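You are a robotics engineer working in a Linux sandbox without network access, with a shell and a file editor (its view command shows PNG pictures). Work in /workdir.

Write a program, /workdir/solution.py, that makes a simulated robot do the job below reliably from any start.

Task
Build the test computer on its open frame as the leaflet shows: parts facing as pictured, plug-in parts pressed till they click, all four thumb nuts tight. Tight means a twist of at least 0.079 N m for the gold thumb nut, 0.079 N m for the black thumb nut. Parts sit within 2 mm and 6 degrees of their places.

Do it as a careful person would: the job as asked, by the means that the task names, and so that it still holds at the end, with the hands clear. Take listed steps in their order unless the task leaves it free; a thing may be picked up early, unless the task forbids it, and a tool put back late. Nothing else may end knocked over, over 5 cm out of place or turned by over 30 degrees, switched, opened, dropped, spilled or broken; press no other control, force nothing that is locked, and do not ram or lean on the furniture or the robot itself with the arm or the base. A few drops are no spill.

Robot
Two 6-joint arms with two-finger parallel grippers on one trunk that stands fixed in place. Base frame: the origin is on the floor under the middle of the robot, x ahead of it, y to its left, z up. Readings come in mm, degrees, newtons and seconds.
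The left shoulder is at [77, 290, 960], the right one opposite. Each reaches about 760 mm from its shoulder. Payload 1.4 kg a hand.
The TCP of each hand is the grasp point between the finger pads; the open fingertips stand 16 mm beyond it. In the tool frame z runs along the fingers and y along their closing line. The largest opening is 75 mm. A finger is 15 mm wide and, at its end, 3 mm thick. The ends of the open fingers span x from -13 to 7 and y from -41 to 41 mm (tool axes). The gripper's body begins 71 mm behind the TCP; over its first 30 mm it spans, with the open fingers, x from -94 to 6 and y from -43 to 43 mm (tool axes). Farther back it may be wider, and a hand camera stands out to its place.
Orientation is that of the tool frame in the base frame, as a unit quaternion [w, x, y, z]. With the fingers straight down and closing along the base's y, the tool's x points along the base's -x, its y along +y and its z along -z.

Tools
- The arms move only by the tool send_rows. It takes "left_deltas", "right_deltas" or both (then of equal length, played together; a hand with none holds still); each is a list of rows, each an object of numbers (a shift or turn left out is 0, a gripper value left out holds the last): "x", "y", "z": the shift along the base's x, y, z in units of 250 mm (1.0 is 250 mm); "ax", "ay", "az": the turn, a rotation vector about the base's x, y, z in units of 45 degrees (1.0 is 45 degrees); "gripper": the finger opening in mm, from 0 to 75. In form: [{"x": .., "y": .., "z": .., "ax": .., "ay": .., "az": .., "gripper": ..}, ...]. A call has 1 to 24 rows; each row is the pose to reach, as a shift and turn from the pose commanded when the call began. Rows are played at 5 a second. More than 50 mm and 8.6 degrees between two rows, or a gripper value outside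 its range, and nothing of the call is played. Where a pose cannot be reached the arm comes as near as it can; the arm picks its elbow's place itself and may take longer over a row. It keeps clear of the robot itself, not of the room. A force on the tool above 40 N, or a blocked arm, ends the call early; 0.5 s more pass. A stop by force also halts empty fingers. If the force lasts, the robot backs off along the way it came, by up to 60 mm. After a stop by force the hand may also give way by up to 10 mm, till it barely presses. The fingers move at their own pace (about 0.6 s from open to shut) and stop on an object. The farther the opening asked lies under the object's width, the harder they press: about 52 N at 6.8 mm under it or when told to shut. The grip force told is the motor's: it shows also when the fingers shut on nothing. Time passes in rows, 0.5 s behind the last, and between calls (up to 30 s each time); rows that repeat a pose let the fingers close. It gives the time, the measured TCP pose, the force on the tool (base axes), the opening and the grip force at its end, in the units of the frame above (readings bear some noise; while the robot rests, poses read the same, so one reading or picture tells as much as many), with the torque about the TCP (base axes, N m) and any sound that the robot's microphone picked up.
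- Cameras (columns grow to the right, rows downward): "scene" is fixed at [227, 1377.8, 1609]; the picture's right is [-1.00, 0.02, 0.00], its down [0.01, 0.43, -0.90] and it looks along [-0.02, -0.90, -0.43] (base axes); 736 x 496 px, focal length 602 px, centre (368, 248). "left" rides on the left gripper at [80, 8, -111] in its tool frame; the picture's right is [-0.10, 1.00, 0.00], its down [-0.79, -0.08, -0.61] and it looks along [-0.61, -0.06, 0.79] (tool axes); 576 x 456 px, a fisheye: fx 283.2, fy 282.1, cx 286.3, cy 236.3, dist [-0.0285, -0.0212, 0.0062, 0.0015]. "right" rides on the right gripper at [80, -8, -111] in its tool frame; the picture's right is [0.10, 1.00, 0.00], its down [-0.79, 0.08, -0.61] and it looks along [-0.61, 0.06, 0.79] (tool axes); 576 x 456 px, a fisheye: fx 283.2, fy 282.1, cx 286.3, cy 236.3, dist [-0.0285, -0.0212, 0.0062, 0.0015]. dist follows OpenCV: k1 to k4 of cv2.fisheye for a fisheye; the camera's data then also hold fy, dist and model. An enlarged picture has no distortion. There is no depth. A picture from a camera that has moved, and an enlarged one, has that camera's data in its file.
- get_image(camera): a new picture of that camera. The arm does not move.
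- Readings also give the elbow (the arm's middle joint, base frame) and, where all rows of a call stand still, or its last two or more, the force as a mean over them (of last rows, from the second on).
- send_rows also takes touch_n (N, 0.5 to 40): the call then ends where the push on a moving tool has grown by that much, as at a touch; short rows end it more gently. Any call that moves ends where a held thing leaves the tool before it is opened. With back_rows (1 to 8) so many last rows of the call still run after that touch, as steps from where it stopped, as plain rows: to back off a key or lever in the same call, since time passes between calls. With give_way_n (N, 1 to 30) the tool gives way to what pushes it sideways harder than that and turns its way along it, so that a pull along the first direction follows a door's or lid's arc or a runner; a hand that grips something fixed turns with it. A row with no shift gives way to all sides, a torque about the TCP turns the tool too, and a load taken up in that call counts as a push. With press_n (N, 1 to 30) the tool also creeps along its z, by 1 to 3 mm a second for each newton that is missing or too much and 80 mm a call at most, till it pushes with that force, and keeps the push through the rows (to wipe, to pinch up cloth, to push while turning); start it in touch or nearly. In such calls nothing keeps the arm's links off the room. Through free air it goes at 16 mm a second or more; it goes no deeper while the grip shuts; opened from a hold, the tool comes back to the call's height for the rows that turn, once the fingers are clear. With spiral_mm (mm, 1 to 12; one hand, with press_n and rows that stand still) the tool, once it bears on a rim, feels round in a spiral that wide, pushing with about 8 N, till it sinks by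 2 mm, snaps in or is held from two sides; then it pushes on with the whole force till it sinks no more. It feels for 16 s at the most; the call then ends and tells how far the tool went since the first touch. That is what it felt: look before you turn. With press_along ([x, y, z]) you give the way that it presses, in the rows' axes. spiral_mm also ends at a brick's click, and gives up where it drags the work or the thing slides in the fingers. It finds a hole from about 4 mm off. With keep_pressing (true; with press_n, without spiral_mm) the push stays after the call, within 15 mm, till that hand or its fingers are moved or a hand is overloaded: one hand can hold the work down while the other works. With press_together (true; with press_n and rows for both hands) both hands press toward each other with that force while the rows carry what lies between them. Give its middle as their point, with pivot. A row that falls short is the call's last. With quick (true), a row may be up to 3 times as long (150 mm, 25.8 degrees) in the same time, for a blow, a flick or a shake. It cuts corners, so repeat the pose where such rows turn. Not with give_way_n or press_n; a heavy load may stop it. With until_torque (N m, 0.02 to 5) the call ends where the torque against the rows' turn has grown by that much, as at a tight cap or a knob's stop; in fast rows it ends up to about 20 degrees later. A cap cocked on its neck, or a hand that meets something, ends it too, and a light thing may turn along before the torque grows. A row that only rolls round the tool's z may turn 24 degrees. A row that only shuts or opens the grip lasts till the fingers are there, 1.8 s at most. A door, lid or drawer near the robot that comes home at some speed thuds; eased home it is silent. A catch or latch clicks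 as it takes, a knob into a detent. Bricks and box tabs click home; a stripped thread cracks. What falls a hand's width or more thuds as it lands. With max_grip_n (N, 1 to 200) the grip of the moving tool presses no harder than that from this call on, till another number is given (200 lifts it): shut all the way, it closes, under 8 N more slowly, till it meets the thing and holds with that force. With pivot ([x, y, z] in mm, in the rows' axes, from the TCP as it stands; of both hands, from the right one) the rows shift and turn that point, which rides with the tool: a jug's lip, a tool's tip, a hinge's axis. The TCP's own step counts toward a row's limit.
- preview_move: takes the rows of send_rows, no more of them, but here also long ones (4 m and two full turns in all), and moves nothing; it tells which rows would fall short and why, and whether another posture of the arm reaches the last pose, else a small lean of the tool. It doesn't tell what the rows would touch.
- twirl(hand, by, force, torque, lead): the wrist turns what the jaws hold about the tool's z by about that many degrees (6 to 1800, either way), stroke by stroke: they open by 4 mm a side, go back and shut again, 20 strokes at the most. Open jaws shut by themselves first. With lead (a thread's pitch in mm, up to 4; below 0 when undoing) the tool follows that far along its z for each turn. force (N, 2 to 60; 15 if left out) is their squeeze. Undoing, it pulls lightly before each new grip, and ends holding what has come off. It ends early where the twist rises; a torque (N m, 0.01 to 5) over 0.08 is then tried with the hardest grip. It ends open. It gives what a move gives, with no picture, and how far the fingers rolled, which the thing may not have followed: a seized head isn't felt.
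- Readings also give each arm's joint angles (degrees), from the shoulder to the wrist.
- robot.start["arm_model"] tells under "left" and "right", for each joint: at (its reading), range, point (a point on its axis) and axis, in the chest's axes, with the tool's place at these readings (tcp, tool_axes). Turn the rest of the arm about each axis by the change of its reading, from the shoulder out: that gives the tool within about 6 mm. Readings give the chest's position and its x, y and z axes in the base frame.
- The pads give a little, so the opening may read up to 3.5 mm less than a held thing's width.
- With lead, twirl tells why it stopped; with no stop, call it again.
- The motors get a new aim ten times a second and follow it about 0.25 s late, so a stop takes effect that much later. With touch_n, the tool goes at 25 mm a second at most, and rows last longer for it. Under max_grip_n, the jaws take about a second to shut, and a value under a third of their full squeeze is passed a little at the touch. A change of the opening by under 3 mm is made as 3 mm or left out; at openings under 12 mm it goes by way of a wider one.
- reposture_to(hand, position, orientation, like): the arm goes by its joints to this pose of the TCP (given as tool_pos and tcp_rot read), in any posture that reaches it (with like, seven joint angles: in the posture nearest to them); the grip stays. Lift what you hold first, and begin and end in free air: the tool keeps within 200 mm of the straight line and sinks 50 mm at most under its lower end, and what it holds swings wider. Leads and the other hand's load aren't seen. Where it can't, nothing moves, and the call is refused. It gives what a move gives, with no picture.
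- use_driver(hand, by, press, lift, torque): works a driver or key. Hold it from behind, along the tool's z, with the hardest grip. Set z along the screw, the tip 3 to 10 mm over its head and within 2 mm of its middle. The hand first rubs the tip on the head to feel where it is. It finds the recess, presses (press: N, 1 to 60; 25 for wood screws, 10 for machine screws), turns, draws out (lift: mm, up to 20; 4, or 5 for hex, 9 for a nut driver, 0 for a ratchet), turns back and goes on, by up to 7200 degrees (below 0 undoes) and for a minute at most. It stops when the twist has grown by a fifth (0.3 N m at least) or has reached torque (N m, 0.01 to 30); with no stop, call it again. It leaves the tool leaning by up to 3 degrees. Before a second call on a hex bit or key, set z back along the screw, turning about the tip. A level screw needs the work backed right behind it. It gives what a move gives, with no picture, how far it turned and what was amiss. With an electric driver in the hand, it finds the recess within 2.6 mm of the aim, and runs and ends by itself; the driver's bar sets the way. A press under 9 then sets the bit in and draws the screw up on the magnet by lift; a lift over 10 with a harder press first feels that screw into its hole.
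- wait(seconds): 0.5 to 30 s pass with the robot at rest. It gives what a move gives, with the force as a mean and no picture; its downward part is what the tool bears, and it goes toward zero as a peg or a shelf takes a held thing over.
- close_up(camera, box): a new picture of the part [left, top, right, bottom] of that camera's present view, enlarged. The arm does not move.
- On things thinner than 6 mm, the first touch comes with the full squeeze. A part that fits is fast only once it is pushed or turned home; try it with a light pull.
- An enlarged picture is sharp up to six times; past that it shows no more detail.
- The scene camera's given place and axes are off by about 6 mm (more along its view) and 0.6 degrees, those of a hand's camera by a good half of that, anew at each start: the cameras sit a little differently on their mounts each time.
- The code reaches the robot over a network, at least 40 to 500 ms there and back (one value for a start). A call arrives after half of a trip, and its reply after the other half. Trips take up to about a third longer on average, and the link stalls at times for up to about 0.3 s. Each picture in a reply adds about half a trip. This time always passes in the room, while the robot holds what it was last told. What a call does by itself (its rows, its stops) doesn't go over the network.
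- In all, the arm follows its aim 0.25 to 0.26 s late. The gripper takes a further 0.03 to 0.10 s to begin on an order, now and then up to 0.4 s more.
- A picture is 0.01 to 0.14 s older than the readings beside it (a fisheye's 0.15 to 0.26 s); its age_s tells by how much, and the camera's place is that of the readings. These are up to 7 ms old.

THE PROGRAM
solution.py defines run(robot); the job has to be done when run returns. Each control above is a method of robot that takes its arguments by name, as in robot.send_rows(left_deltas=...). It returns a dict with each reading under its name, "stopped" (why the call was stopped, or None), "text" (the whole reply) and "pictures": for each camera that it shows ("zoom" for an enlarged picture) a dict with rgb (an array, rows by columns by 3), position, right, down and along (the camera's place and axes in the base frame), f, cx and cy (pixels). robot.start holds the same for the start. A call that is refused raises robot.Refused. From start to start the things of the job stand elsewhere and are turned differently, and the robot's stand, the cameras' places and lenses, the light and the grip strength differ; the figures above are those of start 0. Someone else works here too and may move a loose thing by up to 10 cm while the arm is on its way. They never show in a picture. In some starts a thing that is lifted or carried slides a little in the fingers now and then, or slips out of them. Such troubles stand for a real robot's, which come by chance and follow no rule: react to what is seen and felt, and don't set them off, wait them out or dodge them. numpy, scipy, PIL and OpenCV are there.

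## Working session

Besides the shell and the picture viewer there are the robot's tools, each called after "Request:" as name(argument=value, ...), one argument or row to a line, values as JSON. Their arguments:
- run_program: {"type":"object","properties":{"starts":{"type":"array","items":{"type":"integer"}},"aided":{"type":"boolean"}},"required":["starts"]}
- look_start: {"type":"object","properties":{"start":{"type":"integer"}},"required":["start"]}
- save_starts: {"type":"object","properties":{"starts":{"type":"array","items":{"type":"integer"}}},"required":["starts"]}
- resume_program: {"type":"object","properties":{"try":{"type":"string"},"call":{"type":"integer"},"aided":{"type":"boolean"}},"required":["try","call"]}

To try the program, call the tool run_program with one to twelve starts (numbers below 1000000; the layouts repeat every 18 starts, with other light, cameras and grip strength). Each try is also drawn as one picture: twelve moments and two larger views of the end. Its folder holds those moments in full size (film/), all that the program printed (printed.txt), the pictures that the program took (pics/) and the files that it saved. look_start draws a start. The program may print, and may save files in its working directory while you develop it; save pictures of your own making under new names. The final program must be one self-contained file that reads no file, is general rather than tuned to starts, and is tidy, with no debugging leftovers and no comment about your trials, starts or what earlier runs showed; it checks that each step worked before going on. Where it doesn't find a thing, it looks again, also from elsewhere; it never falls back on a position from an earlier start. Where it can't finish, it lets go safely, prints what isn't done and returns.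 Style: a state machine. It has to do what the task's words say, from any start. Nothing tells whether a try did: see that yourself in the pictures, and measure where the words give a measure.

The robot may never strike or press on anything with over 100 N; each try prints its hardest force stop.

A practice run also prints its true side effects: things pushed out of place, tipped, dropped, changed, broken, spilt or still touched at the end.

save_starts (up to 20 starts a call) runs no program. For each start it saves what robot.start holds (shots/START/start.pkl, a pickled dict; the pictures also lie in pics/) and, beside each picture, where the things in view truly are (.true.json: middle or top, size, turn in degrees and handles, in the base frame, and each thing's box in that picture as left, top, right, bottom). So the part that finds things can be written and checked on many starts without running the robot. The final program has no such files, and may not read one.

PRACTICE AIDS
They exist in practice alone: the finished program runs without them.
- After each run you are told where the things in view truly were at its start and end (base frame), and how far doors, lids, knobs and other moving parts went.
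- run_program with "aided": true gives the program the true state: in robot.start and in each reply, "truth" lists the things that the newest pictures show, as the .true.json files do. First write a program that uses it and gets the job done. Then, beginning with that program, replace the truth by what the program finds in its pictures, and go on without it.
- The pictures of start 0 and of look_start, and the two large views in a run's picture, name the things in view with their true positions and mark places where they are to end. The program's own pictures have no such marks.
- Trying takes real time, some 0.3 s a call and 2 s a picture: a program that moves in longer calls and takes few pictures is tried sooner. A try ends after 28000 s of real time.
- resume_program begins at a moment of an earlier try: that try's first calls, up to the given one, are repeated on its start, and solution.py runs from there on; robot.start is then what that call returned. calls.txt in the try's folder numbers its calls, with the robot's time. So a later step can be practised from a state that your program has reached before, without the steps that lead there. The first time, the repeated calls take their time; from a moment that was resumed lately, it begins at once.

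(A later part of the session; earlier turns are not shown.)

```bash
cd /workdir; cat src/i_skills.py | head -420
```

```text
# ---------------------------------------------------------------------- goals

class Seat:
    """Where a part belongs. rim: how far above it the part meets its socket. early: how far above it to let go.
    lee: how far toward the near side to come down, so as to pass a tall neighbour."""

    good_enough = 10.0

    def __init__(self, computer, name, local, rim, way="laid", early=0.0, lee=0.0):
        self.computer, self.name, self.local, self.rim, self.early, self.lee = computer, name, local, rim, early, lee
        self.screwed, self.plugged = way == "screwed", way == "plugged"
        self.forces = () if early else (6, 12, 18, 23, 27) if self.plugged else (5,)
        self.snug, self.fast, self.presses, self.hardest = False, False, 0, 0.0

    def poses(self, kind):
        count = 24 if kind.repeats > 4 else kind.repeats
        return np.array([self.computer.pose @ self.local @ pose(axes=rz(360 * k / count)) for k in range(count)])

    def options(self, planner, thing, grasps):
        """The poses that count as seated, with the cost and finger room for each arm and grasp."""
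        places = self.poses(thing.kind)
        released = np.array([raised(place, 3.5 if self.screwed else self.early) for place in places])
        relief = planner.scene.relief(thing, extra=[(thing.shape, released[0])])
        costs, rooms = planner.standing_costs(grasps, released, relief, 3.0, 2.0)
        if self.screwed:
            turning = np.maximum.accumulate([np.roll(costs, steps, axis=0) for steps in range(7)])
            costs = np.minimum(turning[6], turning[3] + 8.0)
        for place, side, index in np.argwhere(np.isfinite(costs) & (len(self.forces) > 1)):
            arm, frame = planner.arms[side], grasps.frames[index]
            strength = arm.strength(arm.calibration.roughly(places[place] @ frame), inverse(frame)[:3, 3])
            costs[place, side, index] += max(max(self.forces) - strength, 0.0) * (0.05 * min(self.rim, 10.0) + self.presses)
        return places, costs, rooms


class Aside:
    """Any free place on the bench outside a banned region."""

    good_enough = 40.0

    def __init__(self, banned):
        self.banned = banned

    def options(self, planner, thing, grasps):
        relief = planner.scene.relief(thing)
        places = planner.bench_places(thing.kind, relief, thing.kind.stands[0], self.banned)
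        costs, rooms = planner.taking_costs(grasps, places, relief, relief)
        return places, costs + 6.0 * (places[:, 2, 2] < 0.9)[:, None, None], rooms


def seats(computer):
    """The leaflet's steps in their order."""
    def on_board(x, y, z):
        return pose(np.add(BOARD_ON_FRAME, (x, y, z)))

    x, y = CPU_AT
    steps = [("mainboard", on_board(0, 0, 0), 9.3),
             *(("gold nut", on_board(-HOLE_SPREAD, side * HOLE_SPREAD, 0), 7.7, "screwed", 8.5) for side in (1, -1)),
             ("processor", on_board(x, y, 3.8), 2.0),
             ("contact frame", on_board(x, y, 5.9), 13.7),
             ("heat sink", on_board(-13, 53, 1), 3.8, "plugged"),
             *(("black nut", on_board(x, y + side * STUD_SPREAD, 12.9), 6.7, "screwed", 6.5) for side in (1, -1)),
             ("power module", on_board(-4, -76, 1), 9.9, "plugged"),
             *(("memory", on_board(slot, 0, 1), 5.9, "plugged") for slot in (-44, -63)),
             ("cooler", on_board(x, y, 7.6), 5.3, "plugged"),
             ("fan", on_board(x + CRADLE_AT[0], y, 7.6 + CRADLE_AT[2] + 40), 18.0, "plugged", 10.0, 6.0),
             ("button", pose((-62, -99, PLATE_TOP)), 5.2, "plugged"),
             ("drive", pose((35, -101, PLATE_TOP + 1)), 21.0, "plugged"),
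             ("card", on_board(16, 76, 1), 9.3, "plugged")]
    return [Seat(computer, *step) for step in steps]


# --------------------------------------------------------------------- skills

OUTLOOKS = (((400, 430, 1000), 10, 5), ((400, 150, 1000), -20, 5), ((500, 130, 990), -25, 20), ((520, 380, 990), -15, 20))
NOOKS = (((370, 300, 950), 0, -12), ((600, 220, 935), -10, 30), ((370, 150, 945), -45, -8), ((570, 70, 935), -30, 30),
         ((400, 400, 945), 45, 0), ((600, 400, 935), 10, 30))


class Skills:
    """What the hands can do, each with a check that it worked."""

    def __init__(self, scene):
        self.scene, self.planner, self.arms = scene, Planner(scene), scene.arms

    # ---- moving and looking

    def other(self, arm):
        return self.arms[arm is self.arms[0]]

    def travel(self, arm, q):
        arm.watching = False
        if self.scene.bench.local is None or not arm.oriented:
            arm.follow([q])
        else:
            arm.follow(self.planner.way(arm, q), 40.0 if arm.load is None else 30.0 if arm.load.shape.radius > 20 else 16.0)

    def go(self, arm, tool):
        self.travel(arm, within_range(arm.calibration.exact(tool)))

    def park(self, arm):
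        if np.abs(arm.goal - arm.resting).max() > 1.0:
            self.travel(arm, arm.resting)

    def make_way(self, arm):
        """Sends the other arm out of the way."""
        self.park(self.other(arm))

    def look_from(self, arm, outlook, first=False):
        (x, y, z), yaw, pitch = outlook
        mirror = arm.chain.mirror
        self.make_way(arm)
        if self.scene.bench.local is not None:
            ground = self.scene.relief().maps[-1].take(Relief.cells(np.array([x, y * mirror])))
            z = max(z, ground + 45.0 + 2.0 * (0 if arm.load is None else arm.load.shape.radius))
        self.travel(arm, within_range(arm.chain.joints(pose((x, y * mirror, z), hand_axes(yaw * mirror, pitch)))))
        if arm.load is None and arm.opening < 70:
            arm.grip(75)
        if not arm.oriented:
            self.scene.calibrate(arm)
        if first:
            self.scene.orient(arm)
        if arm.oriented:
            self.scene.scan(arm)

    def look_over(self, thing, swing):
        """Scans the surroundings of a thing, or of the place where it was lost, with the nearer hand."""
        point = thing.last[:3, 3] if thing.local is None else thing.middle
        arm = min(self.arms, key=lambda arm: norm((point - arm.chain.base)[:2]))
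        way = (point - arm.chain.base) * (1, 1, 0)
        x, y, _ = arm.chain.base + unit(way) * np.clip(norm(way), 330, 500)
        yaw, pitch = math.degrees(math.atan2(way[1], way[0])) + swing, np.interp(norm(way), (420, 600), (5, 22))
        self.look_from(arm, ((max(x, 330), y * arm.chain.mirror, BENCH_TOP + 195), yaw * arm.chain.mirror, pitch))
        if thing.local is None:
            self.scene.look_back(arm, thing)

    def get_clear(self, arm):
        """Brings a hand up out of whatever it was at, and finds out whether it still holds its load."""
        if arm.load is not None:
            arm.grip(0)
            if arm.opening < arm.load.width - 4.5:
                self.lose(arm)
        if arm.load is None and 3 < arm.opening < 70:
            arm.grip(arm.opening + 5)
        inward = unit((arm.chain.base - arm.tool[:3, 3]) * (1, 1, 0))
        for way in (UP, -arm.tool[:3, 2], unit(UP + inward)) if arm.tool[2, 3] < BENCH_TOP + 185 else ():
            with contextlib.suppress(Trouble):
                return arm.slide(shifted(arm.tool, 45.0 * way), 8.0)

    def lay_down(self, arm):
        """Leaves a held thing on a free place, as it lies best or else as it is held."""
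        thing = arm.load
        move = self.planner.plan(thing, Aside(None))
        if move is None or move.action == "hand_over":
            spots = self.planner.free_spots(self.scene.relief(), thing.shape.radius)
            spot = min(spots, key=lambda spot: norm(spot - arm.chain.base), default=thing.middle * (1, 1, 0) + BENCH_TOP * UP)
            lowest = apply(thing.pose, thing.shape.corners)[:, 2].min()
            place = shifted(thing.pose, spot - (*thing.middle[:2], lowest))
            move = Move("put_down", arm, inverse(thing.local), thing.width, place, thing.width + 12, 0.0)
        self.put_down(move)

    # ---- taking and leaving

    def pick(self, move, thing):
        if self.take(move, thing):
            move.arm.slide(raised(move.arm.tool, 35.0), 8.0)
            self.check_hold(move.arm)

    def take(self, move, thing):
        """Takes hold of a thing, unless it turns out to lie otherwise than planned. Gives whether it did."""
        arm, scene = move.arm, self.scene
        self.make_way(arm)
        arm.grip(move.opening)
        self.go(arm, thing.pose @ move.grasp @ backed(STAND_OFF))
        if not self.find_again(arm, thing):
            return False
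        grasp = one_grasp(thing.kind, move.grasp, move.width)
        costs, rooms = self.planner.standing_costs(grasp, scene.grounded(thing)[None], scene.relief(thing), steep=0.0)
        if not np.isfinite(costs[0, self.arms.index(arm), 0]):
            return False
        if abs(move.width + 2 * Relief.GAPS[rooms[0, 0]] - move.opening) > 1:
            arm.grip(move.width + 2 * Relief.GAPS[rooms[0, 0]])
        self.close_on(arm, thing, move.grasp, move.width)
        return True

    def headroom(self, thing, grasp):
        """How far to raise a grasp so that the fingers are over the thing."""
        tips = apply(thing.pose @ grasp, (0, 0, TIP))
        return max(apply(thing.pose, thing.shape.corners)[:, 2].max() - tips[2] + 18.0, 35.0)

    def close_on(self, arm, thing, grasp, width):
        """Brings the open fingers round a thing and takes it."""
        before, near = (thing.pose @ grasp @ backed(distance) for distance in (32.0, 12.0))
        arm.follow(arm.line(arm.tool, before) + arm.line(before, near), 12.0)
        self.pinch(arm, thing, grasp, width, -10.0 * near[:3, 2])
        held = inverse(thing.pose) @ arm.tool
        square = turn(np.degrees(np.cross(held[:3, 1], grasp[:3, 1]))) if thing.kind.repeats <= 4 else np.eye(3)
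        held = pose(held[:3, 3] + grasp[:3, 1] * ((grasp[:3, 3] - held[:3, 3]) @ grasp[:3, 1]), square @ held[:3, :3])
        thing.put(inverse(held), variances((1.1, 0.4, 1.0, 1.0, 1.5, 1.0)), arm)
        arm.load, thing.width = thing, width

    def pinch(self, arm, thing, grasp, width, back):
        depth, blocked = min(1.0, 0.06 * np.ptp(thing.shape.corners, axis=0).min() + 0.3), 0
        for attempt in range(7):
            arm.approach(thing.pose @ grasp, back)
            if attempt == 0 and not (self.scene.look_at(arm, thing, STILL, SLIPPED if thing.hand else NUDGED) or self.hidden(arm, thing)):
                raise Trouble(f"the {thing.name} is not between the fingers")
            miss = (inverse(thing.pose @ grasp) @ arm.tool)[:3, 3]
            trace("close_on miss", miss)
            if np.all(np.abs(miss) < np.array([1.5, 1.5, depth]) * (1 + 0.15 * attempt)):
                break
            if miss[2] < -4.5:
                blocked += 1
                if blocked == 3:
                    raise Trouble(f"the fingers do not get round the {thing.name}")
                above = grasp @ backed(4.0 - miss[2])
                self.settle(arm, lambda: thing.pose @ above, back)
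                self.scene.look_at(arm, thing, UNSURE if thing.hand else SETTLED)
        arm.grip(0)
        trace("gripped", arm.opening, width)
        if not -4.0 < arm.opening - width < 2.5:
            arm.grip(width + 12)
            raise Trouble(f"the fingers shut to {arm.opening:.0f} mm on the {thing.name}")

    def check_hold(self, arm):
        thing = arm.load
        if arm.opening < thing.width - 4.5:
            raise Trouble(f"the {thing.name} slipped out of the fingers")

    def lose(self, arm):
        self.scene.distrust(arm.load.middle)
        arm.load.forget()
        arm.load = None

    def let_go(self, arm, opening, spread=(1.0, 1.0, 1.0, 1.5, 1.5, 2.0)):
        thing, place = arm.load, arm.load.pose
        arm.grip(opening)
        thing.put(place, variances(spread))
        arm.load = None

    def put_down(self, move):
        arm, thing = move.arm, move.arm.load
        self.make_way(arm)
        self.go(arm, raised(move.place, 22.0) @ inverse(thing.local))
        self.check_hold(arm)
        self.scene.look_at(arm, thing, SLIDING, SLIPPED)
        arm.approach(raised(move.place, 4.0) @ inverse(thing.local), 10.0 * UP)
        arm.slide(raised(move.place, -2.5) @ inverse(thing.local), 2.5)
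        self.ease(arm)
        self.let_go(arm, move.opening)
        thing.local = settled(thing.kind, thing.local, apply(move.place, thing.shape.corners)[:, 2].min())
        arm.slide(raised(arm.tool @ backed(STAND_OFF), 3.0), 8.0)

    def hand_over(self, move, thing):
        giver, taker, scene = thing.hand, move.arm, self.scene
        self.make_way(giver)
        self.go(giver, move.place @ inverse(thing.local))
        self.check_hold(giver)
        scene.look_at(giver, thing, SLIDING, SLIPPED)
        taker.grip(move.opening)
        self.go(taker, thing.pose @ move.grasp @ backed(STAND_OFF))
        if not scene.look_at(taker, thing, UNSURE, SLIPPED):
            raise Trouble(f"the {taker.side} hand does not see the {thing.name} in the other one")
        width = thing.width
        self.close_on(taker, thing, move.grasp, move.width)
        giver.load = None
        taker.slide(taker.tool)
        giver.grip(width + 14)
        giver.slide(giver.tool @ backed(STAND_OFF), 10.0)
        self.park(giver)
        self.check_hold(taker)

    def draw(self, move):
        """Draws the frame along by one of its studs, taking some of its weight."""
        arm, scene, frame = move.arm, self.scene, self.scene.computer
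        self.make_way(arm)
        self.go(arm, raised(frame.pose @ move.grasp, 35.0))
        if not scene.look_at(arm, frame, STANDING, NUDGED):
            frame.forget()
            raise Trouble("the frame is not where it was")
        arm.grip(move.opening)
        arm.slide(raised(frame.pose @ move.grasp, 12.0))
        self.pinch(arm, frame, move.grasp, move.width, 10.0 * UP)
        start, tips = arm.tool, (0, 0, TIP - 4)
        with contextlib.suppress(Trouble):
            arm.haul(arm.line(start, shifted(start, move.shift)), 10.0 * unit(move.shift) + 8.0 * UP, tips)
        trace("drawn", move.shift, apply(arm.tool, tips) - apply(start, tips), gap(start, arm.tool), arm.force, arm.opening)
        arm.push(arm.tool, np.zeros(3), tips)
        shift = (apply(arm.tool, tips) - apply(start, tips)) * (1, 1, 0)
        stud = min(STUDS, key=lambda stud: norm(move.grasp[:2, 3] - stud))
        frame.put(towed(frame, apply(frame.pose, (*stud, 0)), shift)[-1], variances((6, 6, 0.2, 0.1, 0.1, 5)))
        arm.grip(move.opening)
        self.withdraw(arm, 60.0)
        arm.grip(75)
        if not scene.measure(arm, scene.picture(arm), frame):
            frame.forget()

    def drag(self, move, thing):
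        """Slides a thing along under the fingertips."""
        arm, tips, force = move.arm, np.array([0.0, 0.0, TIP]), 4.0 if thing.shape.radius < 20 else 6.0
        self.make_way(arm)
        arm.grip(move.opening)
        self.go(arm, raised(thing.pose @ move.grasp, 30.0))
        if not self.find_again(arm, thing):
            return
        self.settle(arm, lambda: raised(thing.pose @ move.grasp, 4.0), 10.0 * UP)
        arm.slide(raised(thing.pose @ move.grasp, -1.0), 2.5)
        arm.push(arm.tool, -force * UP, tips)
        start, end = arm.tool, move.place @ move.grasp
        end[2, 3] = start[2, 3]
        arm.haul(arm.line(start, end), force * (0.45 * unit(move.shift) - UP), tips)
        trace("dragged", move.shift, apply(arm.tool, tips) - apply(start, tips), arm.force)
        arm.push(arm.tool, np.zeros(3), tips)
        self.withdraw(arm, 45.0)
        thing.put(move.place, variances((8, 8, 1.0, 1.5, 1.5, 10)))
        if not self.scene.look_at(arm, thing, least=0.47):
            thing.forget()

    def shove(self, move, thing):
        """Pushes a thing along from the side with the shut fingertips."""
        arm, tips = move.arm, np.array([0.0, 0.0, TIP])
        self.make_way(arm)
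        arm.grip(0)
        self.go(arm, raised(thing.pose @ move.grasp, self.headroom(thing, move.grasp)))
        if not self.find_again(arm, thing):
            return
        start = thing.pose @ move.grasp
        self.settle(arm, lambda: raised(start, 12.0), 10.0 * UP)
        arm.slide(start, 4.0)
        arm.haul(arm.line(start, shifted(start, move.shift)), 1.2 * unit(move.shift), tips)
        trace("shoved", move.shift, apply(arm.tool, tips) - apply(start, tips), arm.force)
        arm.slide(shifted(arm.tool, -3.0 * unit(move.shift)), 3.0)
        self.withdraw(arm, self.headroom(thing, move.grasp) + 10.0)
        arm.grip(75)
        thing.put(move.place, variances((8, 8, 2.0, 3.0, 3.0, 10)))
        if not self.scene.look_at(arm, thing, least=0.5):
            thing.forget()

    def tip_up(self, move, thing):
        """Pushes the flat fan against a tray's edge and rolls it up on end over that edge."""
        arm, wall, tips = move.arm, move.place, np.array([0.0, 0.0, TIP])
        tools, forces = tipping_path(move.grasp)
        self.make_way(arm)
        arm.grip(move.opening)
        self.go(arm, raised(wall @ shifted(tools[0], (-22, 0, 0)), 40.0))
        if not self.find_again(arm, thing):
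            return
        outermost = apply(inverse(wall) @ thing.pose, thing.shape.corners)[:, 0].min()
        arm.approach(wall @ shifted(tools[0], (outermost + 76.0, 0, 0)), 25.0 * UP)
        tools, forces = wall @ tools, forces @ wall[:3, :3].T
        arm.haul(arm.line(arm.tool, tools[0]), 0.5 * forces[0], tips)
        arm.push(tools[0], forces[0], tips)
        trace("against", (inverse(tools[0]) @ arm.tool)[:3, 3], arm.force)
        arm.haul([arm.calibration.exact(tool) for tool in tools], forces, tips)
        trace("tipped", (inverse(tools[-1]) @ arm.tool)[:3, 3], arm.force)
        arm.push(arm.tool, np.zeros(3), tips)
        self.withdraw(arm, 45.0)
        arm.grip(75)
        thing.put(wall @ pose((8.5, 0, 40), rz(0 if thing.pose[2, 0] > 0 else 180)), variances((3, 5, 2, 3, 5, 4), wall[:3, :3]))
        if not self.scene.look_at(arm, thing, least=0.47):
            thing.forget()

    def find_again(self, arm, thing):
        """Whether a thing on the bench still lies much as it did, as far as the camera can tell."""
        before, wobbly = thing.pose, self.scene.is_loose(thing) and (thing.shape.radius > 25 or thing.last is not None)
        if not (self.scene.look_at(arm, thing, SETTLED, NUDGED + TOPPLED * wobbly, 0.38) or self.hidden(arm, thing)):
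            thing.forget()
        return thing.local is not None and gap(before, thing.pose)[0] < 15

    def hidden(self, arm, thing):
        arm.lens.eye = arm.eye
        return self.scene.exposure(arm.lens, thing) < 0.35

    def ease(self, arm):
        arm.push(arm.tool, -2.0 * UP, apply(arm.load.local, arm.load.shape.middle), 3)

    def withdraw(self, arm, height=40.0):
        arm.slide(raised(arm.tool, height), 8.0)

    # ---- fitting

    def place(self, seat):
        return self.scene.computer.pose @ seat.local

    def miss(self, thing, seat):
        """The largest sideways error at the lower corners of a part, and their least and greatest height."""
        feet = thing.shape.corners[thing.shape.corners[:, 2] < thing.shape.low[2] + 0.5]
        if thing.kind.repeats > 4:
            feet = feet.mean(0, keepdims=True)
        errors = apply(inverse(self.place(seat)) @ thing.pose, feet) - feet
        return errors[np.hypot(errors[:, 0], errors[:, 1]).argmax(), :2], np.array([errors[:, 2].min(), errors[:, 2].max()])

    def sight_in(self, arm, thing, seat):
        """Measures a part and the computer in one picture, and again from the side if the other hand is watching."""
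        scene, found, seen = self.scene, False, False
        for k, eye in enumerate([arm, self.other(arm)][:1 + self.other(arm).watching] + [arm]):
            if eye is arm and k and found and seen:
                break
            points = apply(thing.pose, thing.shape.corners)
            points = np.vstack([points[points[:, 2] < points[:, 2].min() + 70], self.place(seat)[:3, 3]])
            wide = eye is arm and (thing.shape.radius > 100 or k and not found)
            view = scene.picture(eye) if wide else scene.zoom(eye, points, 22.0 + 12.0 * (eye is arm and k > 0))
            found |= scene.measure(eye, view, scene.computer, STANDING, NUDGED)
            changes = (STANDING, TOPPLED) if thing.hand is None else (SLIDING if eye is arm else UNSURE, SLIPPED)
            seen |= scene.measure(eye, view, thing, *changes)
        if not found:
            scene.computer.forget()
            raise Trouble("the computer is not where it was")
        return seen

    def call_witness(self, thing):
        """Has the idle hand come and watch a held part from the side."""
        arm = self.other(thing.hand)
        path = None if arm.watching else self.planner.vantage(arm, thing)
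        trace("witness", path and path[-1])
        if path is not None:
            if arm.opening < 70:
                arm.grip(75)
            arm.follow(path)
```

```bash
cd /workdir; cat src/i_skills.py | tail -n +421
```

```text
            arm.watching = True

    def watch(self, arm, thing, seat):
        self.check_hold(arm)
        if not self.sight_in(arm, thing, seat):
            raise Trouble(f"the {thing.name} is not seen in the fingers")

    def hover(self, arm, thing, seat):
        """Brings a held part just over its socket."""
        for attempt in range(4):
            arm.approach(raised(self.place(seat), seat.rim + 2.8) @ inverse(thing.local), 10.0 * UP)
            if attempt == 0:
                self.watch(arm, thing, seat)
            across, heights = self.miss(thing, seat)
            trace("hover", across, heights.min(), heights.max(), arm.goal - arm.posture.q)
            if heights.min() > seat.rim + 14.0:
                raise Trouble(f"the {thing.name} is caught on its way down")
            if norm(across) < 1.0 + 0.2 * attempt:
                return

    def lower(self, arm, thing, seat, height):
        """Aims a held part at a height over its place."""
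        arm.slide(raised(self.place(seat), height) @ inverse(thing.local), 2.5)
        trace("lower", *self.miss(thing, seat), arm.force, arm.heard)

    def bear_down(self, arm, thing, seat, force):
        """Presses a held part straight down where it stands."""
        arm.push(arm.tool, -force * UP, apply(thing.local, (0, 0, thing.shape.low[2])))
        trace("bear", force, *self.miss(thing, seat), arm.force, arm.heard)

    def inside(self, thing, seat):
        across, heights = self.miss(thing, seat)
        if seat.rim < 3.0:
            return norm(across) < 1.2 and heights.max() < seat.rim + 0.3
        return norm(across) < 2.2 and heights.max() < seat.rim - min(2.0, 0.35 * seat.rim)

    def carry_to(self, arm, thing, seat):
        self.make_way(arm)
        self.go(arm, self.place(seat) @ pose((-seat.lee, 0, seat.rim + 16.0)) @ inverse(thing.local))
        self.check_hold(arm)
        if thing.width < 18 and thing.shape.radius > 25:
            self.call_witness(thing)
        self.watch(arm, thing, seat)

    def feel_in(self, arm, thing, seat, radius):
        """Lowers a held part into its socket, feeling round for it if it lands on the rim."""
        self.hover(arm, thing, seat)
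        self.lower(arm, thing, seat, seat.rim - 3.0)
        if not self.inside(thing, seat):
            self.bear_down(arm, thing, seat, 4.0)
        if not self.inside(thing, seat):
            foot = apply(thing.local, (0, 0, thing.shape.low[2]))
            arm.stir(raised(self.place(seat), seat.rim - 1.0) @ inverse(thing.local), radius, 4.0, foot)
            trace("stir", *self.miss(thing, seat), arm.force, arm.heard)

    def look_in_touch(self, arm, thing, seat):
        self.call_witness(thing)
        arm.calibration.wander(20.0)
        self.watch(arm, thing, seat)
        arm.calibration.wander(20.0)
        trace("in touch", *self.miss(thing, seat))

    def insert(self, arm, thing, seat, radius):
        """One try at setting a held part into its socket and pressing it home. Gives whether it is in."""
        self.feel_in(arm, thing, seat, radius)
        if not self.inside(thing, seat) and not arm.clicks:
            self.look_in_touch(arm, thing, seat)
        across, heights = self.miss(thing, seat)
        if self.inside(thing, seat):
            self.lower(arm, thing, seat, seat.early - 1.5)
        elif not (seat.plugged and norm(across) < 1.3 and heights.max() < seat.rim - 0.5):
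            return arm.clicks > 0
        self.press_home(arm, thing, seat)
        if heights.max() > seat.rim - 2.5 and seat.plugged and not (arm.clicks or seat.early):
            self.look_in_touch(arm, thing, seat)
            return self.inside(thing, seat)
        return True

    def press_home(self, arm, thing, seat):
        """Presses a held part ever harder, until it clicks or the arm has no more to give."""
        seat.hardest = arm.strength(arm.posture.q, thing.local[:3, 3])
        for force in np.unique(np.minimum(seat.forces, seat.hardest)):
            if not arm.clicks:
                self.bear_down(arm, thing, seat, force)
        self.ease(arm)

    def fit(self, move, seat):
        """Sets a held part into its place, presses it till it clicks if it is to, and lets go of it."""
        arm, thing = move.arm, move.arm.load
        self.carry_to(arm, thing, seat)
        arm.clicks = 0
        if not any(self.insert(arm, thing, seat, radius) for radius in (1.5, 2.0, 2.0, 2.5, 3.0)):
            raise Trouble(f"the {thing.name} does not go into its place")
        self.leave(move, seat)

    def refit(self, move, thing, seat):
        """Takes a new hold of a part that stands high in its socket, and presses it again."""
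        if self.take(move, thing):
            move.arm.clicks = 0
            self.lower(move.arm, thing, seat, -1.5)
            self.press_home(move.arm, thing, seat)
            self.leave(move, seat)

    def leave(self, move, seat):
        arm, thing = move.arm, move.arm.load
        seat.fast = seat.plugged and arm.clicks > 0
        self.let_go(arm, move.opening)
        self.expect(thing, seat)
        self.withdraw(arm, self.headroom(thing, inverse(thing.pose) @ arm.tool))

    def expect(self, thing, seat):
        """Takes a part that has been let go of to be in its socket."""
        height = 0.3 * seat.rim * (seat.plugged and not seat.fast)
        thing.put_on(self.scene.computer, raised(seat.local, height), variances((0.4, 0.4, 1.0 + 0.5 * height, 1.0, 1.0, 0.7)))

    def press(self, thing, seat):
        """Sets a part that stands in its socket upright under the fingertips, and presses it until it clicks."""
        arm, touch, opening = self.planner.prod(thing, seat.presses)
        self.make_way(arm)
        self.go(arm, raised(thing.pose @ touch, 25.0))
        self.sight_in(arm, thing, seat)
        arm.grip(opening)
        upright, tips = self.place(seat) @ touch, apply(inverse(touch), thing.kind.crown)
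        sway = apply(thing.pose - self.place(seat), thing.kind.crown)
        way = -unit(upright[:3, :3] @ touch[:3, :3].T @ thing.kind.crown)
        self.settle(arm, lambda: raised(shifted(upright, sway), 3.0), 8.0 * UP)
        arm.clicks = 0
        arm.slide(raised(shifted(upright, sway), -1.0), 2.5)
        limit = arm.strength(arm.posture.q, tips)
        with contextlib.suppress(Trouble):
            arm.push(arm.tool, -5.0 * UP, tips)
            arm.haul(arm.line(arm.tool, raised(upright, (arm.tool - upright)[2, 3])), 5.0 * way, tips)
            for force in np.unique(np.minimum((14, 21, 27, 31, 35), limit)):
                if not arm.clicks:
                    arm.push(raised(upright, (arm.tool - upright)[2, 3]), force * way, tips)
                    trace("press", force, (arm.tool - upright)[:3, 3], turn_of(arm.tool @ inverse(upright)), arm.force, arm.heard)
            if not arm.clicks and seat.presses > 0:
                arm.push(arm.tool, min(46.0, 2.2 * limit) * way, tips, 2)
            elif not arm.clicks and limit < 30:
                arm.lean_on(way, tips)
        seat.fast |= arm.clicks > 0
        arm.push(arm.tool, np.zeros(3), tips, 3)
        self.expect(thing, seat)
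        self.withdraw(arm, 25.0)
        return arm

    def settle(self, arm, target, back):
        """Comes to a pose again and again until the hand is close to it."""
        for attempt in range(4):
            arm.approach(target(), back)
            if norm((arm.tool - target())[:2, 3]) < 1.2 + 0.3 * attempt:
                return

    # ---- thumb nuts

    def orbit(self, arm, tool, middle, relief, elbow):
        """How far a hand can go round a vertical axis from a pose: clockwise (below zero) and the other way."""
        angles = np.arange(-240, 241, 10)
        tools = np.array([turned_about(tool, middle, rz(angle)) for angle in angles])
        q = arm.calibration.roughly(tools)
        free = (leeway(q) > 3) & np.isfinite(self.planner.reach_costs(arm, tools, relief)) & (q[:, 2] > elbow)
        free &= (relief.room(tools, np.full(len(tools), 15.0)) >= 0) & (np.abs(q[:, 5] - q[24, 5]) < np.abs(angles) + 60)
        return angles[(angles <= 0) & ~free].max(initial=-250) + 10, angles[(angles >= 0) & ~free].min(initial=250) - 10

    def start_nut(self, arm, thing, seat):
        """Gets a held nut onto its stud and turns it until it holds against a light pull."""
        for radius in (1.5, 2.0, 2.0, 2.5, 3.0):
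            self.feel_in(arm, thing, seat, radius)
            start, middle = arm.tool, thing.pose[:3, 3]
            angle = np.clip(self.orbit(arm, raised(start, 6.0), middle, self.scene.relief(), 25)[0], -120, -40)
            arm.spin(start, angle, 7.0, -4.0 * UP, middle)
            low = self.miss(thing, seat)[1].max()
            arm.push(arm.tool, 6.5 * UP, np.zeros(3))
            high = self.miss(thing, seat)[1].max()
            trace("start nut", angle, low, high, arm.force, arm.opening)
            self.check_hold(arm)
            if high < low + 4.5:
                return
            self.withdraw(arm, 12.0)
            arm.spin(arm.tool, -angle, 12.0)
        raise Trouble(f"the {thing.name} does not catch its thread")

    def strokes(self, arm, thing, seat):
        """The worth of the handiest stroke round a nut's place, the hand's pose at its end and its angle."""
        middle, relief, options = self.place(seat)[:3, 3], self.scene.relief(thing), []
        way = middle - arm.chain.base
        for pitch, swing in itertools.product((0, 10, 20, 30, 40), (0, 45, -45)):
            axes = hand_axes(math.degrees(math.atan2(way[1], way[0])) + swing, pitch)
            tool = pose(middle + UP * (seat.early + 3.0 + 0.06 * pitch) - axes[:, 2] * (TIP - 3.0), axes)
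            first, last = self.orbit(arm, tool, middle, relief, 38)
            options.append((last - first - 1.5 * pitch - 200 * (last - first < 40), turned_about(tool, middle, rz(first)), last - first))
        return max(options, key=lambda option: option[0])

    def fasten(self, move, seat):
        """Starts a held nut on its stud and lets go of it."""
        arm, thing = move.arm, move.arm.load
        self.carry_to(arm, thing, seat)
        self.start_nut(arm, thing, seat)
        self.ease(arm)
        self.let_go(arm, 21.0)
        self.withdraw(arm, 18.0)

    def tighten(self, thing, seat):
        """Turns a started nut stroke by stroke until the wrist feels it tight, and once more in a short stroke."""
        def worth(option):
            return option[1] + 90 * (gap(option[0].tool, thing.pose)[0] < 60)

        thing.put_on(self.scene.computer, raised(seat.local, 3.0), variances((0.3, 0.3, 2.0, 0.5, 0.5, 1.0)))
        arm, _, end, angle = max(((arm, *self.strokes(arm, thing, seat)) for arm in self.arms), key=worth)
        trace("strokes", arm.side, end[2, 2], angle)
        if angle < 30:
            raise Trouble(f"no hand can go round the {thing.name}")
        end = self.stand_round(arm, thing, seat, end)
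        middle = self.place(seat)[:3, 3]
        for _ in range(math.ceil(3400 / angle)):
            stroke, snug = min(angle, 70) if seat.snug else angle, seat.snug
            arm.spin(end, stroke, 22.0, middle=middle, opening=21.0)
            seat.snug = True
            arm.spin(turned_about(end, middle, rz(stroke)), -stroke, 18.0, middle=middle, opening=0.0)
            lag, torque = arm.chain.mirror * (arm.posture.q[5] - arm.aim[5]), -arm.moment @ arm.tool[:3, 2]
            trace("stroke", lag, torque, arm.opening, (arm.tool - end)[:3, 3], arm.heard)
            if arm.opening < 10.0:
                raise Trouble(f"the fingers have slipped off the {thing.name}")
            seat.snug = lag > 1.15 or lag > 0.8 and torque > 0.1
            if snug and seat.snug:
                seat.fast = True
                arm.grip(21.0)
                self.expect(thing, seat)
                self.withdraw(arm, 25.0)
                return arm
        raise Trouble(f"the {thing.name} does not get tight")

    def stand_round(self, arm, thing, seat, tool):
        """Brings the open fingers round a nut on its stud."""
        local = inverse(self.place(seat)) @ tool
        if gap(arm.tool, thing.pose)[0] < 60 and not seat.snug:
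            arm.follow([arm.calibration.exact(raised(tool, 18.0))])
        else:
            self.make_way(arm)
            self.go(arm, raised(tool, 30.0))
            if not self.sight_in(arm, thing, seat):
                seat.snug = False
                thing.forget()
                raise Trouble(f"the {thing.name} has left its stud")
        tool = self.place(seat) @ local
        if abs(arm.opening - 21.0) > 3:
            arm.grip(21.0)
        arm.approach(raised(tool, 9.0), 9.0 * UP)
        arm.slide(tool, 3.0)
        return tool

    def inspect(self, arm, thing, seat):
        """Looks at a part that has been let go of. Gives its sideways error and its least and greatest height over its place."""
        arm.grip(75)
        if not self.sight_in(arm, thing, seat):
            return np.inf, np.inf, np.inf
        across, heights = self.miss(thing, seat)
        trace("inspect", across, heights.min(), heights.max())
        return norm(across), *heights

    def join(self, thing, seat):
        """Makes a fitted part one with the computer."""
        computer = self.scene.computer
        computer.shape = joined([(computer.shape, pose()), (thing.shape, seat.local)])
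        computer.kind = Kind(computer.shape, GREEN, 0.0, rests=[pose()])
        self.scene.things.remove(thing)
        thing.local = None
```

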